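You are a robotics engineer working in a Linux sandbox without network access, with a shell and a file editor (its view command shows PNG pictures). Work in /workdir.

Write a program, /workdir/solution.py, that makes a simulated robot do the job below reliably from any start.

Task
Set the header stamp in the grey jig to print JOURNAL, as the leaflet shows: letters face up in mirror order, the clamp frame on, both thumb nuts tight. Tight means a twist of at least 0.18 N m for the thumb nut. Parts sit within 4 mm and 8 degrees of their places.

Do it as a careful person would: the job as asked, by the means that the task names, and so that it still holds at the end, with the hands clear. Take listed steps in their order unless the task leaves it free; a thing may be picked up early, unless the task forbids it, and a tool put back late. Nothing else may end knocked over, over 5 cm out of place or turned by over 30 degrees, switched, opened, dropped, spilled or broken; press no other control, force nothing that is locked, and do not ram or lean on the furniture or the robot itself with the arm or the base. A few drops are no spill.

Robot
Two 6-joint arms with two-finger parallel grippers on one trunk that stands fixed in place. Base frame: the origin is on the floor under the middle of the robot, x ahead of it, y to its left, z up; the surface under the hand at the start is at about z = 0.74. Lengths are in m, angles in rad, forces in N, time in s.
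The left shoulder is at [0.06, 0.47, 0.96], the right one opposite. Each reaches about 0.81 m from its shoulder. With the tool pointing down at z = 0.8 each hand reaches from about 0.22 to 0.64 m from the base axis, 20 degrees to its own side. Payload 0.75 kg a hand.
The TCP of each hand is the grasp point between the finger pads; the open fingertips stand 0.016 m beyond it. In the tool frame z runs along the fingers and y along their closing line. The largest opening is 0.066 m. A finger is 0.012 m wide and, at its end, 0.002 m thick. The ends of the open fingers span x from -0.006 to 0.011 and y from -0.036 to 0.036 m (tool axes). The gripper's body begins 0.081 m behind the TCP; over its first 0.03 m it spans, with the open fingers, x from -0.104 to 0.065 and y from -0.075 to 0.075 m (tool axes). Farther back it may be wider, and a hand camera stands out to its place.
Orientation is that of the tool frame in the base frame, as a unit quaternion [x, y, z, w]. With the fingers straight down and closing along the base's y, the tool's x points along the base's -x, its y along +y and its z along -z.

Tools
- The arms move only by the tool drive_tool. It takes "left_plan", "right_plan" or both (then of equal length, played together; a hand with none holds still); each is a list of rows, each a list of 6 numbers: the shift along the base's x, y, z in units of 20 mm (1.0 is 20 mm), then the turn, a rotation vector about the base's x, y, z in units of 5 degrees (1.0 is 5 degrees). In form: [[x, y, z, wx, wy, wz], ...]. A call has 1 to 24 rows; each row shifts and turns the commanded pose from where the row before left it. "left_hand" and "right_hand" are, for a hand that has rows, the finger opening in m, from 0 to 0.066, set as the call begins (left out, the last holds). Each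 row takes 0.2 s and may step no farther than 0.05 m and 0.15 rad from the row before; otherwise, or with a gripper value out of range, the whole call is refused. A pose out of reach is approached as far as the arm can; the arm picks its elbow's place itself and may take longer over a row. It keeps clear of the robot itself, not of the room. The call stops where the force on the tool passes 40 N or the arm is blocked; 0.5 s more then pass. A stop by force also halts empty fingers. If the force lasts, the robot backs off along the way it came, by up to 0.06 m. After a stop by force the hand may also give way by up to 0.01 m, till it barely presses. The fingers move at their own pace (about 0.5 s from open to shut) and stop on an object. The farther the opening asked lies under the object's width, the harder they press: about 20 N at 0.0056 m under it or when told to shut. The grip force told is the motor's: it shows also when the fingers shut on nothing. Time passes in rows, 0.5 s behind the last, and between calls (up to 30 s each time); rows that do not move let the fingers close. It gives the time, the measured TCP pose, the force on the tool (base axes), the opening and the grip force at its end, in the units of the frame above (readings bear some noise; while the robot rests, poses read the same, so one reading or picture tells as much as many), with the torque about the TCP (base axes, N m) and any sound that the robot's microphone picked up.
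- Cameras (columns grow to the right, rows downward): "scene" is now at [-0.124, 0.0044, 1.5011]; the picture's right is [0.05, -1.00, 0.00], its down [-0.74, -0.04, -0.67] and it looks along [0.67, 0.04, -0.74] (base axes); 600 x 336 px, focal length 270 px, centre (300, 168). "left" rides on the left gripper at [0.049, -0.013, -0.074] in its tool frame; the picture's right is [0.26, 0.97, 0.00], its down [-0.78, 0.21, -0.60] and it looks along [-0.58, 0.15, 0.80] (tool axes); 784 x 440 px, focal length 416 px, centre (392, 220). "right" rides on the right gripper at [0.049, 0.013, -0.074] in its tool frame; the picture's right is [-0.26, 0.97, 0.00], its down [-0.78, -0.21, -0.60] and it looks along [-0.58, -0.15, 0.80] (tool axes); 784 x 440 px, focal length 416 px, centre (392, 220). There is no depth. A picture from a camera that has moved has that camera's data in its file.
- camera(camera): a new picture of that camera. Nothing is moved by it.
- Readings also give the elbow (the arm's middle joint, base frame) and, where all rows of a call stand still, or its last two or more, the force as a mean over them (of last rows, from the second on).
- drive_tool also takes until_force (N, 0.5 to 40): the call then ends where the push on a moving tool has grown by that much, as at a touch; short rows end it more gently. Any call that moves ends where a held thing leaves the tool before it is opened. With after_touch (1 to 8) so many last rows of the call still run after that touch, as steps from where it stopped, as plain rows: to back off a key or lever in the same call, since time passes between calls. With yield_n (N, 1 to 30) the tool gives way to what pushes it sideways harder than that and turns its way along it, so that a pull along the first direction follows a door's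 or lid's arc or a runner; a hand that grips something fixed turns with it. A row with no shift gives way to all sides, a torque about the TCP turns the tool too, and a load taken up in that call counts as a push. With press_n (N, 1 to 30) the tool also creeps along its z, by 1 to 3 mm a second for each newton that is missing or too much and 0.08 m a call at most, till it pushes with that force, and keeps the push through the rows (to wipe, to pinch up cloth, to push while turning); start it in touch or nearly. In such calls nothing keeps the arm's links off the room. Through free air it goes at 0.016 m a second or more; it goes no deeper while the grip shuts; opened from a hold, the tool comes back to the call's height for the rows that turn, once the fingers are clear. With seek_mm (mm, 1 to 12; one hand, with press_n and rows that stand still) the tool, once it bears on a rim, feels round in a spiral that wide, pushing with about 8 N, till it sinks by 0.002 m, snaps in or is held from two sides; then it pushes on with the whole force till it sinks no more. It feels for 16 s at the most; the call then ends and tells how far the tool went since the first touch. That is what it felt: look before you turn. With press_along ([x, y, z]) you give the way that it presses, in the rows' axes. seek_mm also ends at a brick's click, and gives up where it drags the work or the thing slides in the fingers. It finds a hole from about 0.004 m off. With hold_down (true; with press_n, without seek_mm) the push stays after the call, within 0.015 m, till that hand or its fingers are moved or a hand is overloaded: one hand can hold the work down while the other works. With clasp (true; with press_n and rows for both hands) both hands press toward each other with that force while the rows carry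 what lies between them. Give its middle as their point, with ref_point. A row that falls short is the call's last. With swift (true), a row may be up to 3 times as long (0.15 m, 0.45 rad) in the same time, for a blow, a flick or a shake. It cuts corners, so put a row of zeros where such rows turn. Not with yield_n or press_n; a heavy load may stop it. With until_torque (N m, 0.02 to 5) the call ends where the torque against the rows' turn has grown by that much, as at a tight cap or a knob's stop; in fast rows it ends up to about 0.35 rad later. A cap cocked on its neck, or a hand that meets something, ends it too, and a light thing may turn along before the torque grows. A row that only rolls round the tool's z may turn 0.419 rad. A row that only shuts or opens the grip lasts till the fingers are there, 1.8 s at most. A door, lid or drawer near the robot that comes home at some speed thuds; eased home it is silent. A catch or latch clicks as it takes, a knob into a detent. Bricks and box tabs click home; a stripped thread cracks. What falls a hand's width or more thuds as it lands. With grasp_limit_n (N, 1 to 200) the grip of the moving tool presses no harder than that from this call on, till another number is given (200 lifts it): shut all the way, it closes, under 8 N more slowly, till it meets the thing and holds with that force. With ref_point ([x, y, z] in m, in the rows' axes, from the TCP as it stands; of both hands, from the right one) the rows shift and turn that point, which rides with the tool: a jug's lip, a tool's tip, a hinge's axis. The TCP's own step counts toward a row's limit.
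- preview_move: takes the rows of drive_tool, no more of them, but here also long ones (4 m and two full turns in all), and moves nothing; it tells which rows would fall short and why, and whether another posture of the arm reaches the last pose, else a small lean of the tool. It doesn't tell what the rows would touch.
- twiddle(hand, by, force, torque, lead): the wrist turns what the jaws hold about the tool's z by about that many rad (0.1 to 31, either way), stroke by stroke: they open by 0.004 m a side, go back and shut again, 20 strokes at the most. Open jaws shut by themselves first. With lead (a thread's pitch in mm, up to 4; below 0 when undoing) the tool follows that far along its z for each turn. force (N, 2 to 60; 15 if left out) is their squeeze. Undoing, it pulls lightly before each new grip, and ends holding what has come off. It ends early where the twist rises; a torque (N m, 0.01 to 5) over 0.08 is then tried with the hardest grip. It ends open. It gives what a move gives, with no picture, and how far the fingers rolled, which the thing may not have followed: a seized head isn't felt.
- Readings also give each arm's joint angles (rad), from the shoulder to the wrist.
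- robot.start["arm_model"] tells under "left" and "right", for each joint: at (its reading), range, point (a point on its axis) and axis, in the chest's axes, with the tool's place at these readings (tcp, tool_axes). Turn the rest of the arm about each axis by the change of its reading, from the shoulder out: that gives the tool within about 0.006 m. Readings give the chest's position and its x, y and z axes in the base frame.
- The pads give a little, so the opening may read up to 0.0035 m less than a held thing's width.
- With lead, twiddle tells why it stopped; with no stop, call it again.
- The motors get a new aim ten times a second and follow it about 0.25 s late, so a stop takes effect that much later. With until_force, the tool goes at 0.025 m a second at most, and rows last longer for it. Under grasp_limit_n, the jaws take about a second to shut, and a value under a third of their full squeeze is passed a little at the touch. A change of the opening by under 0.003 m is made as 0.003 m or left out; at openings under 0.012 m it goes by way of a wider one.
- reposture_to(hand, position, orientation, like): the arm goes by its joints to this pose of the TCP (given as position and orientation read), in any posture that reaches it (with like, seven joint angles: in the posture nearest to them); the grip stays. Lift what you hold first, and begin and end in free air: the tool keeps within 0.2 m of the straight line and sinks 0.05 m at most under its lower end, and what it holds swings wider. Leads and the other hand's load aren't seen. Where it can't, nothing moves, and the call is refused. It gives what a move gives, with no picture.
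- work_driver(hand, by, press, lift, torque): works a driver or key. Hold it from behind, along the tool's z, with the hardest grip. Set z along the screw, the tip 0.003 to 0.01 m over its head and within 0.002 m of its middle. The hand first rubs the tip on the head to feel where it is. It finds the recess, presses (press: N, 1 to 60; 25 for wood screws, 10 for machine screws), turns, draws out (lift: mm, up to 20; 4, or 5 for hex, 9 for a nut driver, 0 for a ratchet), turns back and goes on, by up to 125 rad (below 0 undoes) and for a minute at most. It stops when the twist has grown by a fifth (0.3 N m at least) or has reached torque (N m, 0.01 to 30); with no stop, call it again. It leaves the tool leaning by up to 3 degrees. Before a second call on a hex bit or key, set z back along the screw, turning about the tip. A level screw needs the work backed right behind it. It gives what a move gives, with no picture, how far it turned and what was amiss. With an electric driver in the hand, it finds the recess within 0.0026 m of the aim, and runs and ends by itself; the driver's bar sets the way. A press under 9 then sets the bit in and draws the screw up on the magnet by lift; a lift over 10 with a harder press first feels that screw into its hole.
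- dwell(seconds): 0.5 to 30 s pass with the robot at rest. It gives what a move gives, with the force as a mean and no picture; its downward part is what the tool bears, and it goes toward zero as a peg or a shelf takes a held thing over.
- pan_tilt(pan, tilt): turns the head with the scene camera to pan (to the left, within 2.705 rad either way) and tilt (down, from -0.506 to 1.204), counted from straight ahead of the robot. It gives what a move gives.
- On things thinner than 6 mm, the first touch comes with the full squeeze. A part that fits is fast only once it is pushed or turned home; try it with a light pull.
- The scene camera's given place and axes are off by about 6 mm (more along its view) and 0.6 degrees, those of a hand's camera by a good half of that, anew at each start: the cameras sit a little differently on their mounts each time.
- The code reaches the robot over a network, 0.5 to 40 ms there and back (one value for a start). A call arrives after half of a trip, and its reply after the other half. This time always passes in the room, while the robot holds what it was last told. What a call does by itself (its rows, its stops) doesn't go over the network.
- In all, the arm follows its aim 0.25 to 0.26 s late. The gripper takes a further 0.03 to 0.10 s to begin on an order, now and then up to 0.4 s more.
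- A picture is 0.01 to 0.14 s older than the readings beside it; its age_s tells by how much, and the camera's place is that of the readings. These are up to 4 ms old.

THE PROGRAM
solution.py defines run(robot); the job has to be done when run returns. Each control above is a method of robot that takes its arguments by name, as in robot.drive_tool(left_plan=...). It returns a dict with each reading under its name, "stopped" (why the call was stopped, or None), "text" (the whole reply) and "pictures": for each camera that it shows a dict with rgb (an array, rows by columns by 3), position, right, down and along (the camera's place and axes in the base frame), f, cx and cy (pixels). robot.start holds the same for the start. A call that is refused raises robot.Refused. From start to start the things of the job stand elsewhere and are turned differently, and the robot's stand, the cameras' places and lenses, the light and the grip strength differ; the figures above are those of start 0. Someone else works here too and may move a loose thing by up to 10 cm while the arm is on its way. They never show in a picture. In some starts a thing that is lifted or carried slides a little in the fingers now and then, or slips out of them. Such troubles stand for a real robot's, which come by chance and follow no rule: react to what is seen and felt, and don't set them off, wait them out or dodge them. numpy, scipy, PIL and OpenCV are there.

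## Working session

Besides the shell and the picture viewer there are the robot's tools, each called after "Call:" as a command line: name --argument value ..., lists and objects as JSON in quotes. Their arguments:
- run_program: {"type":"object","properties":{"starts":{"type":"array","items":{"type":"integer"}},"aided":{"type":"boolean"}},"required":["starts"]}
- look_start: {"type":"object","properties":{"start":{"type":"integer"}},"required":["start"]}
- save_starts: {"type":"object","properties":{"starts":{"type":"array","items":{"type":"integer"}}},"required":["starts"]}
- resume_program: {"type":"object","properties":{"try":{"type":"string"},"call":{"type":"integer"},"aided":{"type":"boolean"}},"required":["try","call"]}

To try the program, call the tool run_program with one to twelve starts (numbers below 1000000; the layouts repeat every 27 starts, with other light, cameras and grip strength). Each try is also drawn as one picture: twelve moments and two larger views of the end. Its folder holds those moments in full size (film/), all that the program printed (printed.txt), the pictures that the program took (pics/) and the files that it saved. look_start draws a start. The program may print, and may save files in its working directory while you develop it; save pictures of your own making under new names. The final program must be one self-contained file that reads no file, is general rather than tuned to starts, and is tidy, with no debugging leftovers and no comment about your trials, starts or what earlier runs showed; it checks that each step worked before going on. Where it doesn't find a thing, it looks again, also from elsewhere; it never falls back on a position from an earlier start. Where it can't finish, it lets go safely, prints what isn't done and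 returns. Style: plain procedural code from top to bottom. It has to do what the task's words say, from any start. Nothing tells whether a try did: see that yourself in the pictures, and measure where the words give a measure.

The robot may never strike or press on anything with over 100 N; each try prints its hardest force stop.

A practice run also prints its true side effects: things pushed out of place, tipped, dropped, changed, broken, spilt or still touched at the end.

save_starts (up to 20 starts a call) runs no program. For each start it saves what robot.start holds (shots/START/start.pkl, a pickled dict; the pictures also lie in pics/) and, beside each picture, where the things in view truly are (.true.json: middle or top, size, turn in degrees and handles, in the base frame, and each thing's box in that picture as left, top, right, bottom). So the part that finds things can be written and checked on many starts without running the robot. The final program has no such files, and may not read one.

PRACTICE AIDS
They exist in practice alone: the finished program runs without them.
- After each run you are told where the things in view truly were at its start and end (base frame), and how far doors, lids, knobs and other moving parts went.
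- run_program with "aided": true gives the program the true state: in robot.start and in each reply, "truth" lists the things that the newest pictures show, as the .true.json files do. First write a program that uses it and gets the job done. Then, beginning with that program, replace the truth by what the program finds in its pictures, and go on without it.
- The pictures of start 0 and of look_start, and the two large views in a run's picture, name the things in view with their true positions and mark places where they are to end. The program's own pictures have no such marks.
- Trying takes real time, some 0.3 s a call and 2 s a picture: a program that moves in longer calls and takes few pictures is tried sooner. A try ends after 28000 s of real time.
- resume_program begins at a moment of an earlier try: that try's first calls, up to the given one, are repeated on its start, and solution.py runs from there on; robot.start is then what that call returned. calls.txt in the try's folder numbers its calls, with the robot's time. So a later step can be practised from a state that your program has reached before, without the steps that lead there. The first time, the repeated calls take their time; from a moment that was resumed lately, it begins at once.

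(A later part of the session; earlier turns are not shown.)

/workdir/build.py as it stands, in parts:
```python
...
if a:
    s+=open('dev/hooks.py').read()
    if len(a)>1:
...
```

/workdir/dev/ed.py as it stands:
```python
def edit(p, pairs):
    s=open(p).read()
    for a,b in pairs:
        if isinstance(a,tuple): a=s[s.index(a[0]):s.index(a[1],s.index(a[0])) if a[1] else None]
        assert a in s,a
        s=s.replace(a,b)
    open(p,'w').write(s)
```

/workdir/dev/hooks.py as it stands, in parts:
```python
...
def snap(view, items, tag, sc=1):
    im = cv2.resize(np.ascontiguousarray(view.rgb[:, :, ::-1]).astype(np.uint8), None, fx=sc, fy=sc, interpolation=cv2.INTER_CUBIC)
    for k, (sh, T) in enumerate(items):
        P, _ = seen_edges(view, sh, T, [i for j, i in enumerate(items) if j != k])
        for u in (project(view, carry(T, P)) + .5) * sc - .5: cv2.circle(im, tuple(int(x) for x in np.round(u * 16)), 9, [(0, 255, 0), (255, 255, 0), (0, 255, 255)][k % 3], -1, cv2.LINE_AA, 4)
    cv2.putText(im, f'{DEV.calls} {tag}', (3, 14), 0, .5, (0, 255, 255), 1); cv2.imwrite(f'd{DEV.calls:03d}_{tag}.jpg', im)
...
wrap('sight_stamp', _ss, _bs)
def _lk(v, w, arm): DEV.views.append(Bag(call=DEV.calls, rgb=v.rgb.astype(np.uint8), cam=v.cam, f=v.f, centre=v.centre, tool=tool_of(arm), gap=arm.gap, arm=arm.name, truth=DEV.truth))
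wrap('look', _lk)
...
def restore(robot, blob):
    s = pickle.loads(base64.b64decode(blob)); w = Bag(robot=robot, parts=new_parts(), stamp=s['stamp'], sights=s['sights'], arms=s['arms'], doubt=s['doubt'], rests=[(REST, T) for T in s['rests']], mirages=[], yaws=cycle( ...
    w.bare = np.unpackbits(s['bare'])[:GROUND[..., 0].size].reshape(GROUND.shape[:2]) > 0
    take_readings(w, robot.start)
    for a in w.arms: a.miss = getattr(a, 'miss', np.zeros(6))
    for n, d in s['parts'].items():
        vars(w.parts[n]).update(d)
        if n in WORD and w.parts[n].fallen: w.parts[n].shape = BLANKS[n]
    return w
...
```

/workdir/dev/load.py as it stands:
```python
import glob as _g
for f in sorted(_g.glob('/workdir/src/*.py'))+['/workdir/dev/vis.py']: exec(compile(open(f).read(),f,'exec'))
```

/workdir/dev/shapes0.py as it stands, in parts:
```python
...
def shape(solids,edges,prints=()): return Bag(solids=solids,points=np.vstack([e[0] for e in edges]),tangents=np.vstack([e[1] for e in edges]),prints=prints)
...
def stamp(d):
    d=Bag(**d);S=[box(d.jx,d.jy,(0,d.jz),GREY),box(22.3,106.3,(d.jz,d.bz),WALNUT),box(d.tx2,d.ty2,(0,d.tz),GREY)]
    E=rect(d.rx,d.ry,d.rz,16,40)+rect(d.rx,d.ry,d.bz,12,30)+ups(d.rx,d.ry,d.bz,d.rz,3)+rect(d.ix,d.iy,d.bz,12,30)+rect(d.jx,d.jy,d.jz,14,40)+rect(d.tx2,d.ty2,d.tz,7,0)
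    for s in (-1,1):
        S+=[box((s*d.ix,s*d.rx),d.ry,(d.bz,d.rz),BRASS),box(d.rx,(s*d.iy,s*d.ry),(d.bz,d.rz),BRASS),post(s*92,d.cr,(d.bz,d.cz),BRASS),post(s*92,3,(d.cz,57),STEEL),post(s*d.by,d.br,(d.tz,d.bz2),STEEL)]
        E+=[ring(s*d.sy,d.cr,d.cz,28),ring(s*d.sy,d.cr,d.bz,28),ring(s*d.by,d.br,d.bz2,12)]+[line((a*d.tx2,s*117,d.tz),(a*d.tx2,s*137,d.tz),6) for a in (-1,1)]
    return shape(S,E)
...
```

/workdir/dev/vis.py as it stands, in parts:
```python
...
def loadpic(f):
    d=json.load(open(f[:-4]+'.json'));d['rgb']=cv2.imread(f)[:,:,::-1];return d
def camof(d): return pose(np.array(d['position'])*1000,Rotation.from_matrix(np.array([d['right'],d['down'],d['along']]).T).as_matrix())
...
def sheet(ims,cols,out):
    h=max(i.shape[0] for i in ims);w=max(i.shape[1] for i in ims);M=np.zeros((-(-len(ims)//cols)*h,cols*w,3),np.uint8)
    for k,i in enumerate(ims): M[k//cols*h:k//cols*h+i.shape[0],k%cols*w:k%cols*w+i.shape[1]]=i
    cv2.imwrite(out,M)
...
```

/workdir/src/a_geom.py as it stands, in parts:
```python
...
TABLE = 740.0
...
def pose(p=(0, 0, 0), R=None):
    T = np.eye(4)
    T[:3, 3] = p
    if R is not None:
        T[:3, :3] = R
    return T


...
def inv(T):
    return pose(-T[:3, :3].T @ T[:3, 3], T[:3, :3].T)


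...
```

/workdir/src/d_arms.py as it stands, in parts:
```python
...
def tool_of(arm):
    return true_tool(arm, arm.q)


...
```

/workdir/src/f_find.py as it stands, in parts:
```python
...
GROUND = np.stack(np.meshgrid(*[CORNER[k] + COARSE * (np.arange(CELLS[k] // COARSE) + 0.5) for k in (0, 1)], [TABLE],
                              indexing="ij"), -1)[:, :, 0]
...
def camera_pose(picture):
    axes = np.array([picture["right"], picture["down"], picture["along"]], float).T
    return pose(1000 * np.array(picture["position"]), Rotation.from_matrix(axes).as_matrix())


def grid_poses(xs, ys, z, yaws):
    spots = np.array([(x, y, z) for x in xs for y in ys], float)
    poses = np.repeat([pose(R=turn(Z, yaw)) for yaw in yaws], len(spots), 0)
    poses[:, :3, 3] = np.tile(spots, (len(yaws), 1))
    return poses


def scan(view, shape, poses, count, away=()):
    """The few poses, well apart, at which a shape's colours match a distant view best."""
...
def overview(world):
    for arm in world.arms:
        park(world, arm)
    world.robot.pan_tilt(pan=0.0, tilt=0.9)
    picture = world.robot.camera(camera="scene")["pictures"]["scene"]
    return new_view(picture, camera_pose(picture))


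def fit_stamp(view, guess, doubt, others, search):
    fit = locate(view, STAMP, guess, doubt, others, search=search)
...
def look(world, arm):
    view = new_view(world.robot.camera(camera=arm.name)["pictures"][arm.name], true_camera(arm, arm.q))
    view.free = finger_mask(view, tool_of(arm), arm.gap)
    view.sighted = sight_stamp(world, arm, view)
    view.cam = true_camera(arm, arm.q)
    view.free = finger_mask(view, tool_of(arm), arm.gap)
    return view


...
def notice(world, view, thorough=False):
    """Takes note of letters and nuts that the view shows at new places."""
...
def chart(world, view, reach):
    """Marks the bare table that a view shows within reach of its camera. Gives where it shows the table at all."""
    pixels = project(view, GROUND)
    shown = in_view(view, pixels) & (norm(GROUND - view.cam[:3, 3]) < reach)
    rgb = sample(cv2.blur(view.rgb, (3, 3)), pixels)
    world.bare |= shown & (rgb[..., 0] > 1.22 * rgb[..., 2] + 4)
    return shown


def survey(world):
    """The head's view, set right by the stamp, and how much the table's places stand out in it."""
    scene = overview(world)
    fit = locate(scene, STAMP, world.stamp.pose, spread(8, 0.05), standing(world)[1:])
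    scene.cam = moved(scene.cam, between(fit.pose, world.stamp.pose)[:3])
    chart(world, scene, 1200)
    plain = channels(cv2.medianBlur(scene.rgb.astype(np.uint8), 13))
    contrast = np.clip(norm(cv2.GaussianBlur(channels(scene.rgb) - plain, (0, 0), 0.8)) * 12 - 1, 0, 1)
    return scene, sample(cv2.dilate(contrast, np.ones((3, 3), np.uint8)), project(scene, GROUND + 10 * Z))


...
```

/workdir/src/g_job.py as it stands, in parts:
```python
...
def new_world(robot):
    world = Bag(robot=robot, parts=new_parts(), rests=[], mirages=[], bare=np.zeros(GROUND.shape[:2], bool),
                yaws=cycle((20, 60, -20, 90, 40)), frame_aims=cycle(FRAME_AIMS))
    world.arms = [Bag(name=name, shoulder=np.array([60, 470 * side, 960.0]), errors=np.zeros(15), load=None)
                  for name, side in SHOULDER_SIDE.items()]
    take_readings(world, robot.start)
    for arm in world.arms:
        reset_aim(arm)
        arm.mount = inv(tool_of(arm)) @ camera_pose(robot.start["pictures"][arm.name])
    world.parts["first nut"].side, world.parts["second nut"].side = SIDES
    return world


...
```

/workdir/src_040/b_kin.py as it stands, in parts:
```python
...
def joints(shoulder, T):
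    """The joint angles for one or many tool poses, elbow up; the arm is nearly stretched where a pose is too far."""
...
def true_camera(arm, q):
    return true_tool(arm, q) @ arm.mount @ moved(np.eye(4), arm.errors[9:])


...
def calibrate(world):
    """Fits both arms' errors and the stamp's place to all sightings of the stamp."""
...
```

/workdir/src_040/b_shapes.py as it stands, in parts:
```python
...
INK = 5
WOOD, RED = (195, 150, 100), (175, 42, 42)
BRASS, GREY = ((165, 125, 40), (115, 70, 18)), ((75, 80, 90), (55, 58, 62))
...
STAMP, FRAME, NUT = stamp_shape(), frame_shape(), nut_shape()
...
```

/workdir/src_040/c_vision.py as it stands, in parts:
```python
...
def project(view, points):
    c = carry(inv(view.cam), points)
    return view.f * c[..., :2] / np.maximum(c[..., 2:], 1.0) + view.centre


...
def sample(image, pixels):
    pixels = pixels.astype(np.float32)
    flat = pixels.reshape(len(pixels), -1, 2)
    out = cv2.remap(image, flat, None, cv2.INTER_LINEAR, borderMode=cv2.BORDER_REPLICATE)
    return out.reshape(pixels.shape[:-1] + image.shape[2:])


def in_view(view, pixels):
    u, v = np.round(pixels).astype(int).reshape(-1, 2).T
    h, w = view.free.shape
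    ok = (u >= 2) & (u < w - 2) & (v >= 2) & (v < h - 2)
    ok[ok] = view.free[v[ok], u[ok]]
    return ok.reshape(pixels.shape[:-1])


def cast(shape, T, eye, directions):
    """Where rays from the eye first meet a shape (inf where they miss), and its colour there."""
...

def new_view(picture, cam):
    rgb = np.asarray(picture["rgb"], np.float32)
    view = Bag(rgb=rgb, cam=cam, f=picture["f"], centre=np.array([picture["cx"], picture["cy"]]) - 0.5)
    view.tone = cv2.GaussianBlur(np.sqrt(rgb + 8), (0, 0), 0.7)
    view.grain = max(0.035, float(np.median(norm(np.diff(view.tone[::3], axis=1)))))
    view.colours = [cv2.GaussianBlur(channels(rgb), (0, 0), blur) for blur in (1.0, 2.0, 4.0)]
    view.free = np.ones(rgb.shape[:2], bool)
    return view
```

View /workdir/v/a.png

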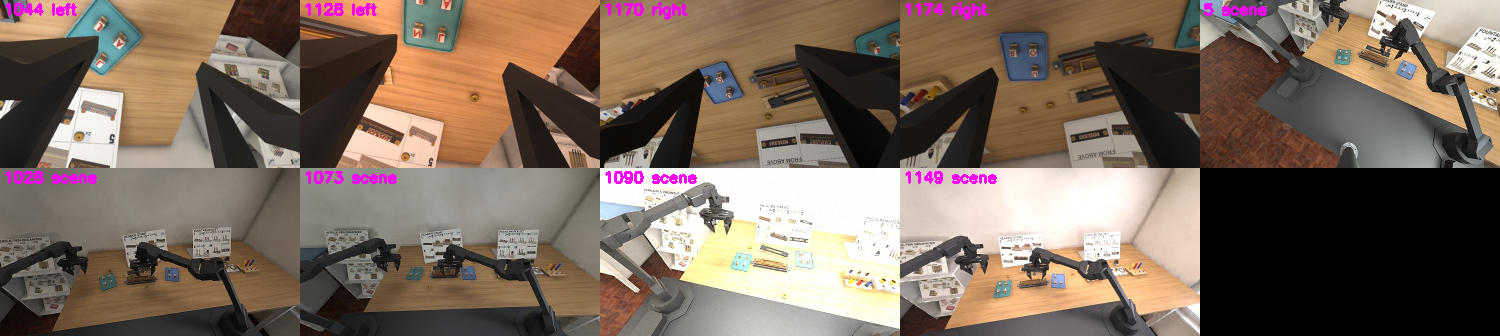

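```bash
cd /workdir && cp -r src src_041 && cat > dev/rp2.py <<'E'
# offline replay of the looking phase of a clean run
import sys,glob
SRC=sys.argv[1]
for f in sorted(glob.glob(f'/workdir/{SRC}/*.py'))+['/workdir/dev/vis.py']: exec(compile(open(f).read(),f,'exec'))
run_=sys.argv[2];last=int(sys.argv[3])
P=sorted(glob.glob(f'runs/{run_}/pics/*.png'))
pics={c:loadpic(f'runs/{run_}/pics/000_{c}.png') for c in ('left','right','scene')}
ref=pickle.load(open('shots/0/start.pkl','rb'))
start=dict(pickle.load(open(f'shots/{sys.argv[4]}/start.pkl','rb')));mounts=new_world(Bag(start=start))
start['pictures']=pics
cur={}
robot=Bag(start=start,camera=lambda camera:{'pictures':{camera:cur['p']}},pan_tilt=lambda **k:None)
w=new_world(robot)
for a,b in zip(w.arms,mounts.arms): a.mount=b.mount
park=lambda *a:None
n=0
for f in P[3:]:
    k=int(f.split('/')[-1][:3]);cam=f.split('_')[-1][:-4]
    if k>last: break
    cur['p']=loadpic(f)
    if cam=='scene':
        n+=1
        if n==1:
            g=scan(overview(w),STAMP,grid_poses(range(360,620,5),range(-280,280,7),TABLE,(-8,0,8)),3)[0]
            w.stamp,w.sights=Bag(first=g,pose=g),[];calibrate(w);print('stamp',g[:3,3])
        else: survey(w);print('bare',w.bare.mean())
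        continue
    arm=[a for a in w.arms if a.name==cam][0];arm.q=joints(arm.shoulder,camof(cur['p'])@inv(arm.mount));arm.gap=66
    v=look(w,arm)
    if n>=3: notice(w,v)
    print(k,cam,v.sighted,getattr(v,'wood',None),[p.name for p in w.parts.values() if p.pose is not None],flush=True)
print(w.stamp.pose[:3,3],{p.name:np.round(p.pose[:3,3]) for p in w.parts.values() if p.pose is not None})
E
python3 - <<'E'
import sys; sys.path.insert(0,'dev')
from ed import edit
edit('src/c_vision.py',[('''def new_view(picture, cam):
    rgb = np.asarray(picture["rgb"], np.float32)
''','''def new_view(picture, cam, balance=1):
    rgb = np.asarray(picture["rgb"], np.float32) * balance
''')])
edit('src/b_shapes.py',[('''WOOD, RED = (195, 150, 100), (175, 42, 42)''','''WOOD, LIT_WOOD, RED = (195, 150, 100), (190, 151, 107), (175, 42, 42)''')])
edit('src/f_find.py',[('''def grid_poses(''','''def colour_balance(picture):
    """The gains that take out a camera's colour cast. Most of what is bright in the middle of the table is bare wood."""
    view = new_view(picture, camera_pose(picture))
    pixels = project(view, GROUND[(np.abs(GROUND[..., :2] - (460, 0)) < (200, 450)).all(-1)][::3])
    seen = sample(view.rgb, pixels[:, None])[in_view(view, pixels), 0]
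    if len(seen) < 200:
        return 1
    light = seen.sum(1)
    return np.float32(LIT_WOOD) / (np.median(seen[light >= 0.75 * np.percentile(light, 75)], 0) + 1)


def grid_poses('''),
('''    return new_view(picture, camera_pose(picture))


def fit_stamp''','''    return new_view(picture, camera_pose(picture), colour_balance(picture))


def fit_stamp'''),
('''["pictures"][arm.name], true_camera(arm, arm.q))
''','''["pictures"][arm.name], true_camera(arm, arm.q), arm.balance)
'''),
('''cv2.medianBlur(scene.rgb.astype(np.uint8), 13)''','''cv2.medianBlur(scene.rgb.clip(0, 255).astype(np.uint8), 13)'''),
])
edit('src/g_job.py',[('''        arm.mount = inv(tool_of(arm)) @ camera_pose(robot.start["pictures"][arm.name])
''','''        picture = robot.start["pictures"][arm.name]
        arm.mount, arm.balance = inv(tool_of(arm)) @ camera_pose(picture), colour_balance(picture)
''')])
E
(timeout 250 python3 dev/rp2.py src_041 041_start302 80 5 > /tmp/old.txt 2>&1 &) ; timeout 250 python3 dev/rp2.py src 041_start302 80 5; echo OLD; sleep 3; tail -14 /tmp/old.txt
```

```text
stamp [470. 119. 740.]
8 left True None []
10 left True None []
13 left True None []
17 left True None []
21 left True None []
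24 left True None []
28 right True None []
30 right True None []
33 right True None []
37 right True None []
41 right True None []
43 right True None []
bare 0.6098928571428571
50 left True None []
bare 0.6123392857142858
56 left False [2.3  0.21 0.39] ['J', 'N', 'A', 'L']
59 left False [2.29 0.2  0.34] ['J', 'N', 'A', 'L']
61 left False [2.28 0.21 0.38] ['J', 'N', 'A', 'L']
64 left True [2.34 0.18 0.3 ] ['J', 'N', 'A', 'L', 'first nut']
68 right False [2.46 0.19 0.46] ['J', 'O', 'U', 'R', 'N', 'A', 'L', 'first nut', 'second nut']
71 right False [2.4  0.2  0.49] ['J', 'O', 'U', 'R', 'N', 'A', 'L', 'first nut', 'second nut']
73 right False [2.41 0.2  0.5 ] ['J', 'O', 'U', 'R', 'N', 'A', 'L', 'first nut', 'second nut']
75 right True [2.46 0.18 0.42] ['J', 'O', 'U', 'R', 'N', 'A', 'L', 'first nut', 'second nut']
79 left False [2.32 0.21 0.38] ['J', 'O', 'U', 'R', 'N', 'A', 'L', 'first nut', 'second nut']
[457.24 126.99 740.  ] {'J': array([338., 321., 743.]), 'O': array([ 453., -123.,  742.]), 'U': array([ 519., -127.,  742.]), 'R': array([ 449., -173.,  743.]), 'N': array([400., 344., 743.]), 'A': array([320., 368., 743.]), 'L': array([382., 391., 743.]), 'first nut': array([368.,  98., 740.]), 'second nut': array([609., -54., 740.])}
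OLD
43 right True None []
bare 0.6162678571428571
50 left True None []
bare 0.6181428571428571
56 left False [2.31 0.24 0.44] []
59 left False [2.31 0.24 0.44] []
61 left False [2.31 0.24 0.44] []
64 left True [2.31 0.24 0.44] []
68 right False [2.33 0.17 0.34] ['O', 'U', 'R', 'first nut']
71 right False [2.27 0.18 0.37] ['O', 'U', 'R', 'first nut']
73 right False [2.28 0.18 0.38] ['O', 'U', 'R', 'first nut']
75 right True [2.33 0.16 0.3 ] ['O', 'U', 'R', 'first nut']
79 left False [2.31 0.24 0.44] ['O', 'U', 'R', 'first nut']
[457.24 126.99 740.  ] {'O': array([ 453., -123.,  742.]), 'U': array([ 519., -127.,  742.]), 'R': array([ 449., -173.,  743.]), 'first nut': array([609., -54., 740.])}
```

```bash
cd /workdir && cat > dev/cast3.py <<'E'
exec(open('dev/load.py').read())
G=[];few=[]
for d in sorted(glob.glob('shots/*'),key=lambda d:int(d[6:])):
    for cam in ('left','right'):
        g=colour_balance(loadpic(f'{d}/pics/000_{cam}.png'))
        if np.ndim(g)==0: few.append((d,cam))
        else: G.append((d,cam,np.log([g[1],g[0]/g[1],g[2]/g[1]])))
F=np.array([g[2] for g in G]);print('too few',few);print(np.percentile(F,[0,1,10,50,90,99,100],axis=0))
for k in range(3):
    for i in np.argsort(F[:,k])[[0,1,-2,-1]]: print(G[i])
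rows=pickle.load(open('dev/cast.pkl','rb'));R=[]
for s,cam,t,_ in rows:
    if cam=='scene': continue
    r=sorted(glob.glob(f'runs/*_start{s}/pics/000_{cam}.png'))[0]
    g=colour_balance(loadpic(r));b=t[:3]*g/LIT_WOOD;R.append((s,cam,np.log([b[1],b[0]/b[1],b[2]/b[1]])))
F=np.array([g[2] for g in R]);print('later pictures after the balance');print(np.percentile(F,[0,1,10,50,90,99,100],axis=0))
for k in range(3):
    for i in np.argsort(F[:,k])[[0,1,-2,-1]]: print(R[i])
E
time python3 dev/cast3.py
```

```text
too few []
[[-0.36 -0.19 -0.27]
 [-0.24 -0.11 -0.17]
 [-0.11 -0.05 -0.06]
 [ 0.02 -0.01  0.01]
 [ 0.18  0.04  0.08]
 [ 0.8   0.1   0.12]
 [ 1.43  0.14  0.15]]
('shots/1032', 'left', array([-0.36,  0.07, -0.01], dtype=float32))
('shots/1094', 'left', array([-0.26,  0.01,  0.01], dtype=float32))
('shots/1090', 'right', array([ 1.3 ,  0.14, -0.26], dtype=float32))
('shots/1004', 'right', array([ 1.43,  0.03, -0.22], dtype=float32))
('shots/1128', 'left', array([ 0.07, -0.19,  0.15], dtype=float32))
('shots/1147', 'left', array([ 0.04, -0.14,  0.08], dtype=float32))
('shots/15', 'left', array([-0.1 ,  0.12, -0.06], dtype=float32))
('shots/1090', 'right', array([ 1.3 ,  0.14, -0.26], dtype=float32))
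('shots/20', 'right', array([ 1.01,  0.11, -0.27], dtype=float32))
('shots/1090', 'right', array([ 1.3 ,  0.14, -0.26], dtype=float32))
('shots/1116', 'left', array([ 0.11, -0.05,  0.12], dtype=float32))
('shots/1128', 'left', array([ 0.07, -0.19,  0.15], dtype=float32))
later pictures after the balance
[[-0.18 -0.04 -0.33]
 [-0.15 -0.04 -0.12]
 [-0.08 -0.02 -0.05]
 [ 0.05 -0.    0.  ]
 [ 0.18  0.02  0.06]
 [ 0.3   0.05  0.11]
 [ 1.12  0.18  0.12]]
(1, 'right', array([-0.18,  0.  , -0.02]))
(3, 'right', array([-0.17,  0.02, -0.05]))
(140, 'right', array([ 0.34,  0.  , -0.12]))
(47, 'right', array([ 1.12,  0.18, -0.33]))
(166, 'right', array([-0.03, -0.04, -0.06]))
(3, 'left', array([ 0.1 , -0.04,  0.04]))
(73, 'left', array([0.14, 0.06, 0.  ]))
(47, 'right', array([ 1.12,  0.18, -0.33]))
(47, 'right', array([ 1.12,  0.18, -0.33]))
(167, 'right', array([ 0.29, -0.01, -0.14]))
(17, 'left', array([ 0.25, -0.03,  0.11]))
(303, 'left', array([0.19, 0.02, 0.12]))
real	0m46.857s
user	0m37.938s
sys	0m8.550s
```

```bash
cd /workdir && python3 - <<'E'
import sys; sys.path.insert(0,'dev')
from ed import edit
edit('src/c_vision.py',[('''def new_view(picture, cam, balance=1):
    rgb = np.asarray(picture["rgb"], np.float32) * balance
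''','''def new_view(picture, cam, tint=LIT_WOOD):
    """tint: the colour that this camera gives the table. By it, the camera's colour cast is taken out."""
    rgb = np.asarray(picture["rgb"], np.float32) * np.float32(LIT_WOOD) / np.float32(tint)
''')])
edit('src/f_find.py',[(('def colour_balance(picture):','def grid_poses('),'''def tint_of(picture):
    """The colour that a picture gives the table. Most of what is bright in the table's middle is bare wood."""
    view = new_view(picture, camera_pose(picture))
    pixels = project(view, GROUND[(np.abs(GROUND[..., :2] - (460, 0)) < (200, 450)).all(-1)][::3])
    seen = sample(view.rgb, pixels[:, None])[in_view(view, pixels), 0]
    if len(seen) < 200:
        return LIT_WOOD
    light = seen.sum(1)
    return np.median(seen[light >= 0.75 * np.percentile(light, 85)], 0) + 1


'''),
('camera_pose(picture), colour_balance(picture))','camera_pose(picture), tint_of(picture))'),
('''    view = new_view(world.robot.camera(camera=arm.name)["pictures"][arm.name], true_camera(arm, arm.q), arm.balance)
''','''    picture = world.robot.camera(camera=arm.name)["pictures"][arm.name]
    if len(arm.tints) < 5:
        arm.tints.append(tint_of(picture))
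    view = new_view(picture, true_camera(arm, arm.q), np.median(arm.tints, 0))
'''),
])
edit('src/g_job.py',[('''        picture = robot.start["pictures"][arm.name]
        arm.mount, arm.balance = inv(tool_of(arm)) @ camera_pose(picture), colour_balance(picture)
''','''        arm.mount = inv(tool_of(arm)) @ camera_pose(robot.start["pictures"][arm.name])
'''),('errors=np.zeros(15), load=None)','errors=np.zeros(15), tints=[], load=None)')])
edit('dev/hooks.py',[('rgb=v.rgb.astype(np.uint8)','rgb=v.rgb.clip(0, 255).astype(np.uint8)'),('np.ascontiguousarray(view.rgb[:, :, ::-1]).astype','np.ascontiguousarray(view.rgb[:, :, ::-1]).clip(0, 255).astype'),
 ("for a in w.arms: a.miss = getattr(a, 'miss', np.zeros(6))","for a in w.arms: a.miss = getattr(a, 'miss', np.zeros(6)); a.tints = getattr(a, 'tints', [])")])
E
cat > dev/cast3.py <<'E'
exec(open('dev/load.py').read())
R=[];S=[]
for r in sorted(glob.glob('runs/0[34]*_start*'))[-70:]:
    for cam in ('left','right'):
        P=sorted(glob.glob(f'{r}/pics/*_{cam}.png'))[1:]
        if len(P)<12: continue
        T=np.array([tint_of(loadpic(f)) for f in P[:5]+P[6:9]],float);t=np.median(T[:5],0)
        for j in range(8):
            b=T[j]/t;R.append((r,cam,j,np.log([b[1],b[0]/b[1],b[2]/b[1]])))
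    P=sorted(glob.glob(f'{r}/pics/*_scene.png'))[1:]
    if P: b=np.array(tint_of(loadpic(P[0])))/LIT_WOOD;S.append(np.log([b[1],b[0]/b[1],b[2]/b[1]]))
F=np.array([g[3] for g in R]);print(len(R));print(np.percentile(F,[0,1,10,50,90,99,100],axis=0))
for k in range(3):
    for i in np.argsort(F[:,k])[[0,-1]]: print(R[i])
print('scene');print(np.percentile(S,[0,10,50,90,100],axis=0))
E
(timeout 250 python3 dev/rp2.py src 041_start302 72 5 > /tmp/new.txt 2>&1 &) ; time python3 dev/cast3.py; tail -9 /tmp/new.txt
```

```text
1104
[[-0.66 -0.16 -0.15]
 [-0.3  -0.06 -0.1 ]
 [-0.15 -0.02 -0.06]
 [-0.    0.    0.  ]
 [ 0.08  0.02  0.06]
 [ 0.16  0.05  0.13]
 [ 0.23  0.07  0.2 ]]
('runs/036_start81', 'left', 7, array([-0.66,  0.06, -0.08]))
('runs/036_start106', 'right', 3, array([ 0.23, -0.  ,  0.04]))
('runs/038_start142', 'left', 7, array([ 0.  , -0.16,  0.12]))
('runs/039_start182', 'left', 5, array([-0.13,  0.07, -0.11]))
('runs/041_start302', 'left', 5, array([-0.07, -0.  , -0.15]))
('runs/040_start208', 'right', 7, array([-0.15, -0.05,  0.2 ]))
scene
[[-0.52 -0.23 -0.12]
 [-0.23 -0.03 -0.08]
 [-0.11  0.02 -0.01]
 [ 0.06  0.07  0.07]
 [ 0.53  0.09  0.08]]
50 left True None []
bare 0.6120535714285714
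56 left False [2.26 0.21 0.51] ['J', 'N', 'A', 'L']
59 left False [2.25 0.19 0.46] ['J', 'N', 'A', 'L']
61 left False [2.24 0.21 0.5 ] ['J', 'N', 'A', 'L']
64 left True [2.3  0.18 0.43] ['J', 'N', 'A', 'L', 'first nut']
68 right False [2.34 0.2  0.34] ['J', 'O', 'U', 'R', 'N', 'A', 'L', 'first nut', 'second nut']
71 right False [2.28 0.21 0.37] ['J', 'O', 'U', 'R', 'N', 'A', 'L', 'first nut', 'second nut']
[458.48 127.75 740.  ] {'J': array([338., 321., 743.]), 'O': array([ 453., -123.,  742.]), 'U': array([ 519., -127.,  742.]), 'R': array([ 449., -173.,  743.]), 'N': array([400., 344., 743.]), 'A': array([320., 368., 743.]), 'L': array([382., 391., 743.]), 'first nut': array([368.,  98., 740.]), 'second nut': array([609., -54., 740.])}
real	1m34.866s
user	1m16.740s
sys	0m16.351s
```

```bash
cd /workdir && cat > dev/bare.py <<'E'
exec(open('dev/load.py').read())
ims=[]
for f in (sorted(glob.glob('runs/041_start298/pics/*_scene.png'))[1],'shots/1090/pics/000_scene.png','shots/1149/pics/000_scene.png','runs/041_start302/pics/005_scene.png'):
    d=loadpic(f);t=tint_of(d);print(f,t)
    for tint in (LIT_WOOD,t):
        v=new_view(d,camof(d),tint);w=Bag(bare=np.zeros(GROUND.shape[:2],bool));chart(w,v,1200)
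        top=sample(v.rgb,project(v,GROUND)).clip(0,255)[::-1,::-1,::-1].astype(np.uint8)
        ims+=[top,np.dstack([255*w.bare[::-1,::-1].astype(np.uint8)]*3)]
sheet(ims,4,'v/a.png')
E
python3 dev/bare.py
```

```text
runs/041_start298/pics/005_scene.png [255.63 255.6  195.  ]
shots/1090/pics/000_scene.png [255.11 255.09 224.97]
shots/1149/pics/000_scene.png [241.19 183.88 131.2 ]
runs/041_start302/pics/005_scene.png [161.   126.94  86.56]
```

View /workdir/v/a.png

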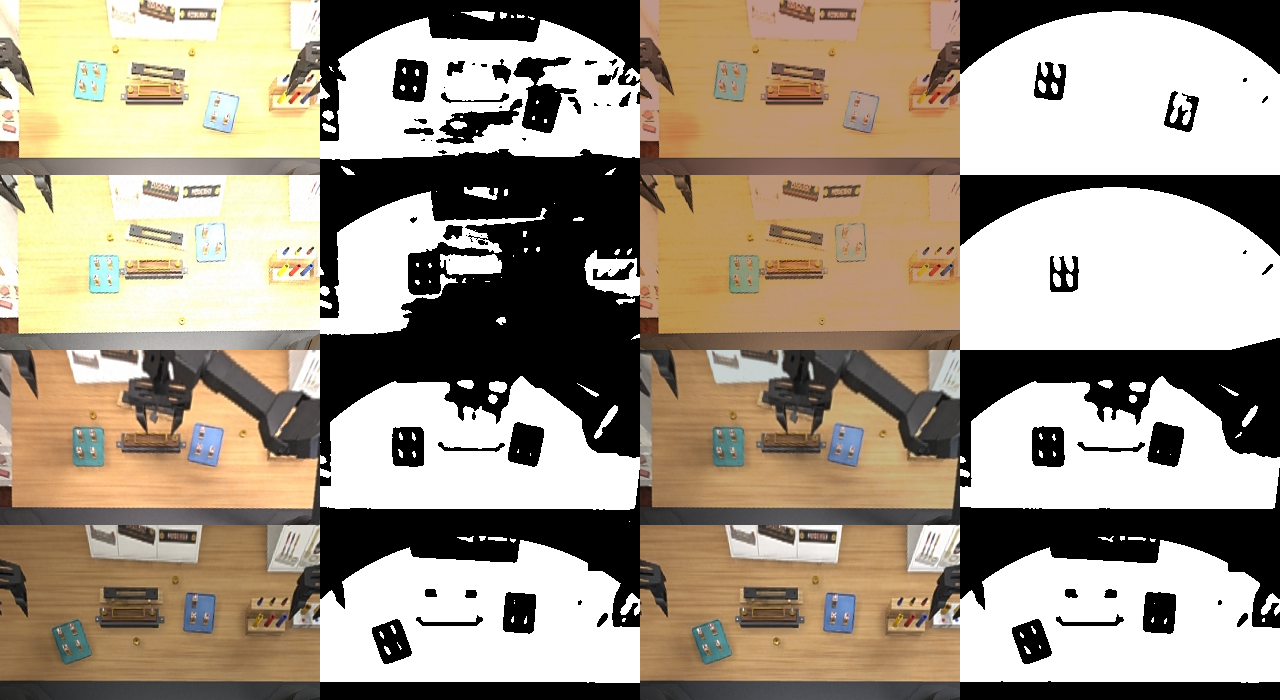

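```bash
cd /workdir && python3 - <<'E'
import sys; sys.path.insert(0,'dev')
from ed import edit
edit('src/f_find.py',[('''    """The colour that a picture gives the table. Most of what is bright in the table's middle is bare wood."""
''','''    """The colour that a picture gives the table, unless it is washed out. Most that is bright there is bare wood."""
'''),
('''    return np.median(seen[light >= 0.75 * np.percentile(light, 85)], 0) + 1
''','''    tint = np.median(seen[light >= 0.75 * np.percentile(light, 85)], 0) + 1
    return tint if np.median(tint) < 245 else LIT_WOOD
'''),
('''    """Marks the bare table that a view shows within reach of its camera. Gives where it shows the table at all."""''',
 '''    """Marks the bare table, brown or washed out, within reach of a view's camera. Gives where it shows the table at all."""'''),
('''(rgb[..., 0] > 1.22 * rgb[..., 2] + 4)''','''(rgb[..., 0] > np.minimum(1.22 * rgb[..., 2] + 4, 250))'''),
])
E
python3 dev/bare.py; python3 build.py dev
```

```text
runs/041_start298/pics/005_scene.png (190, 151, 107)
shots/1090/pics/000_scene.png (190, 151, 107)
shots/1149/pics/000_scene.png [241.19 183.88 131.2 ]
runs/041_start302/pics/005_scene.png [161.   126.94  86.56]
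1956 lines
```

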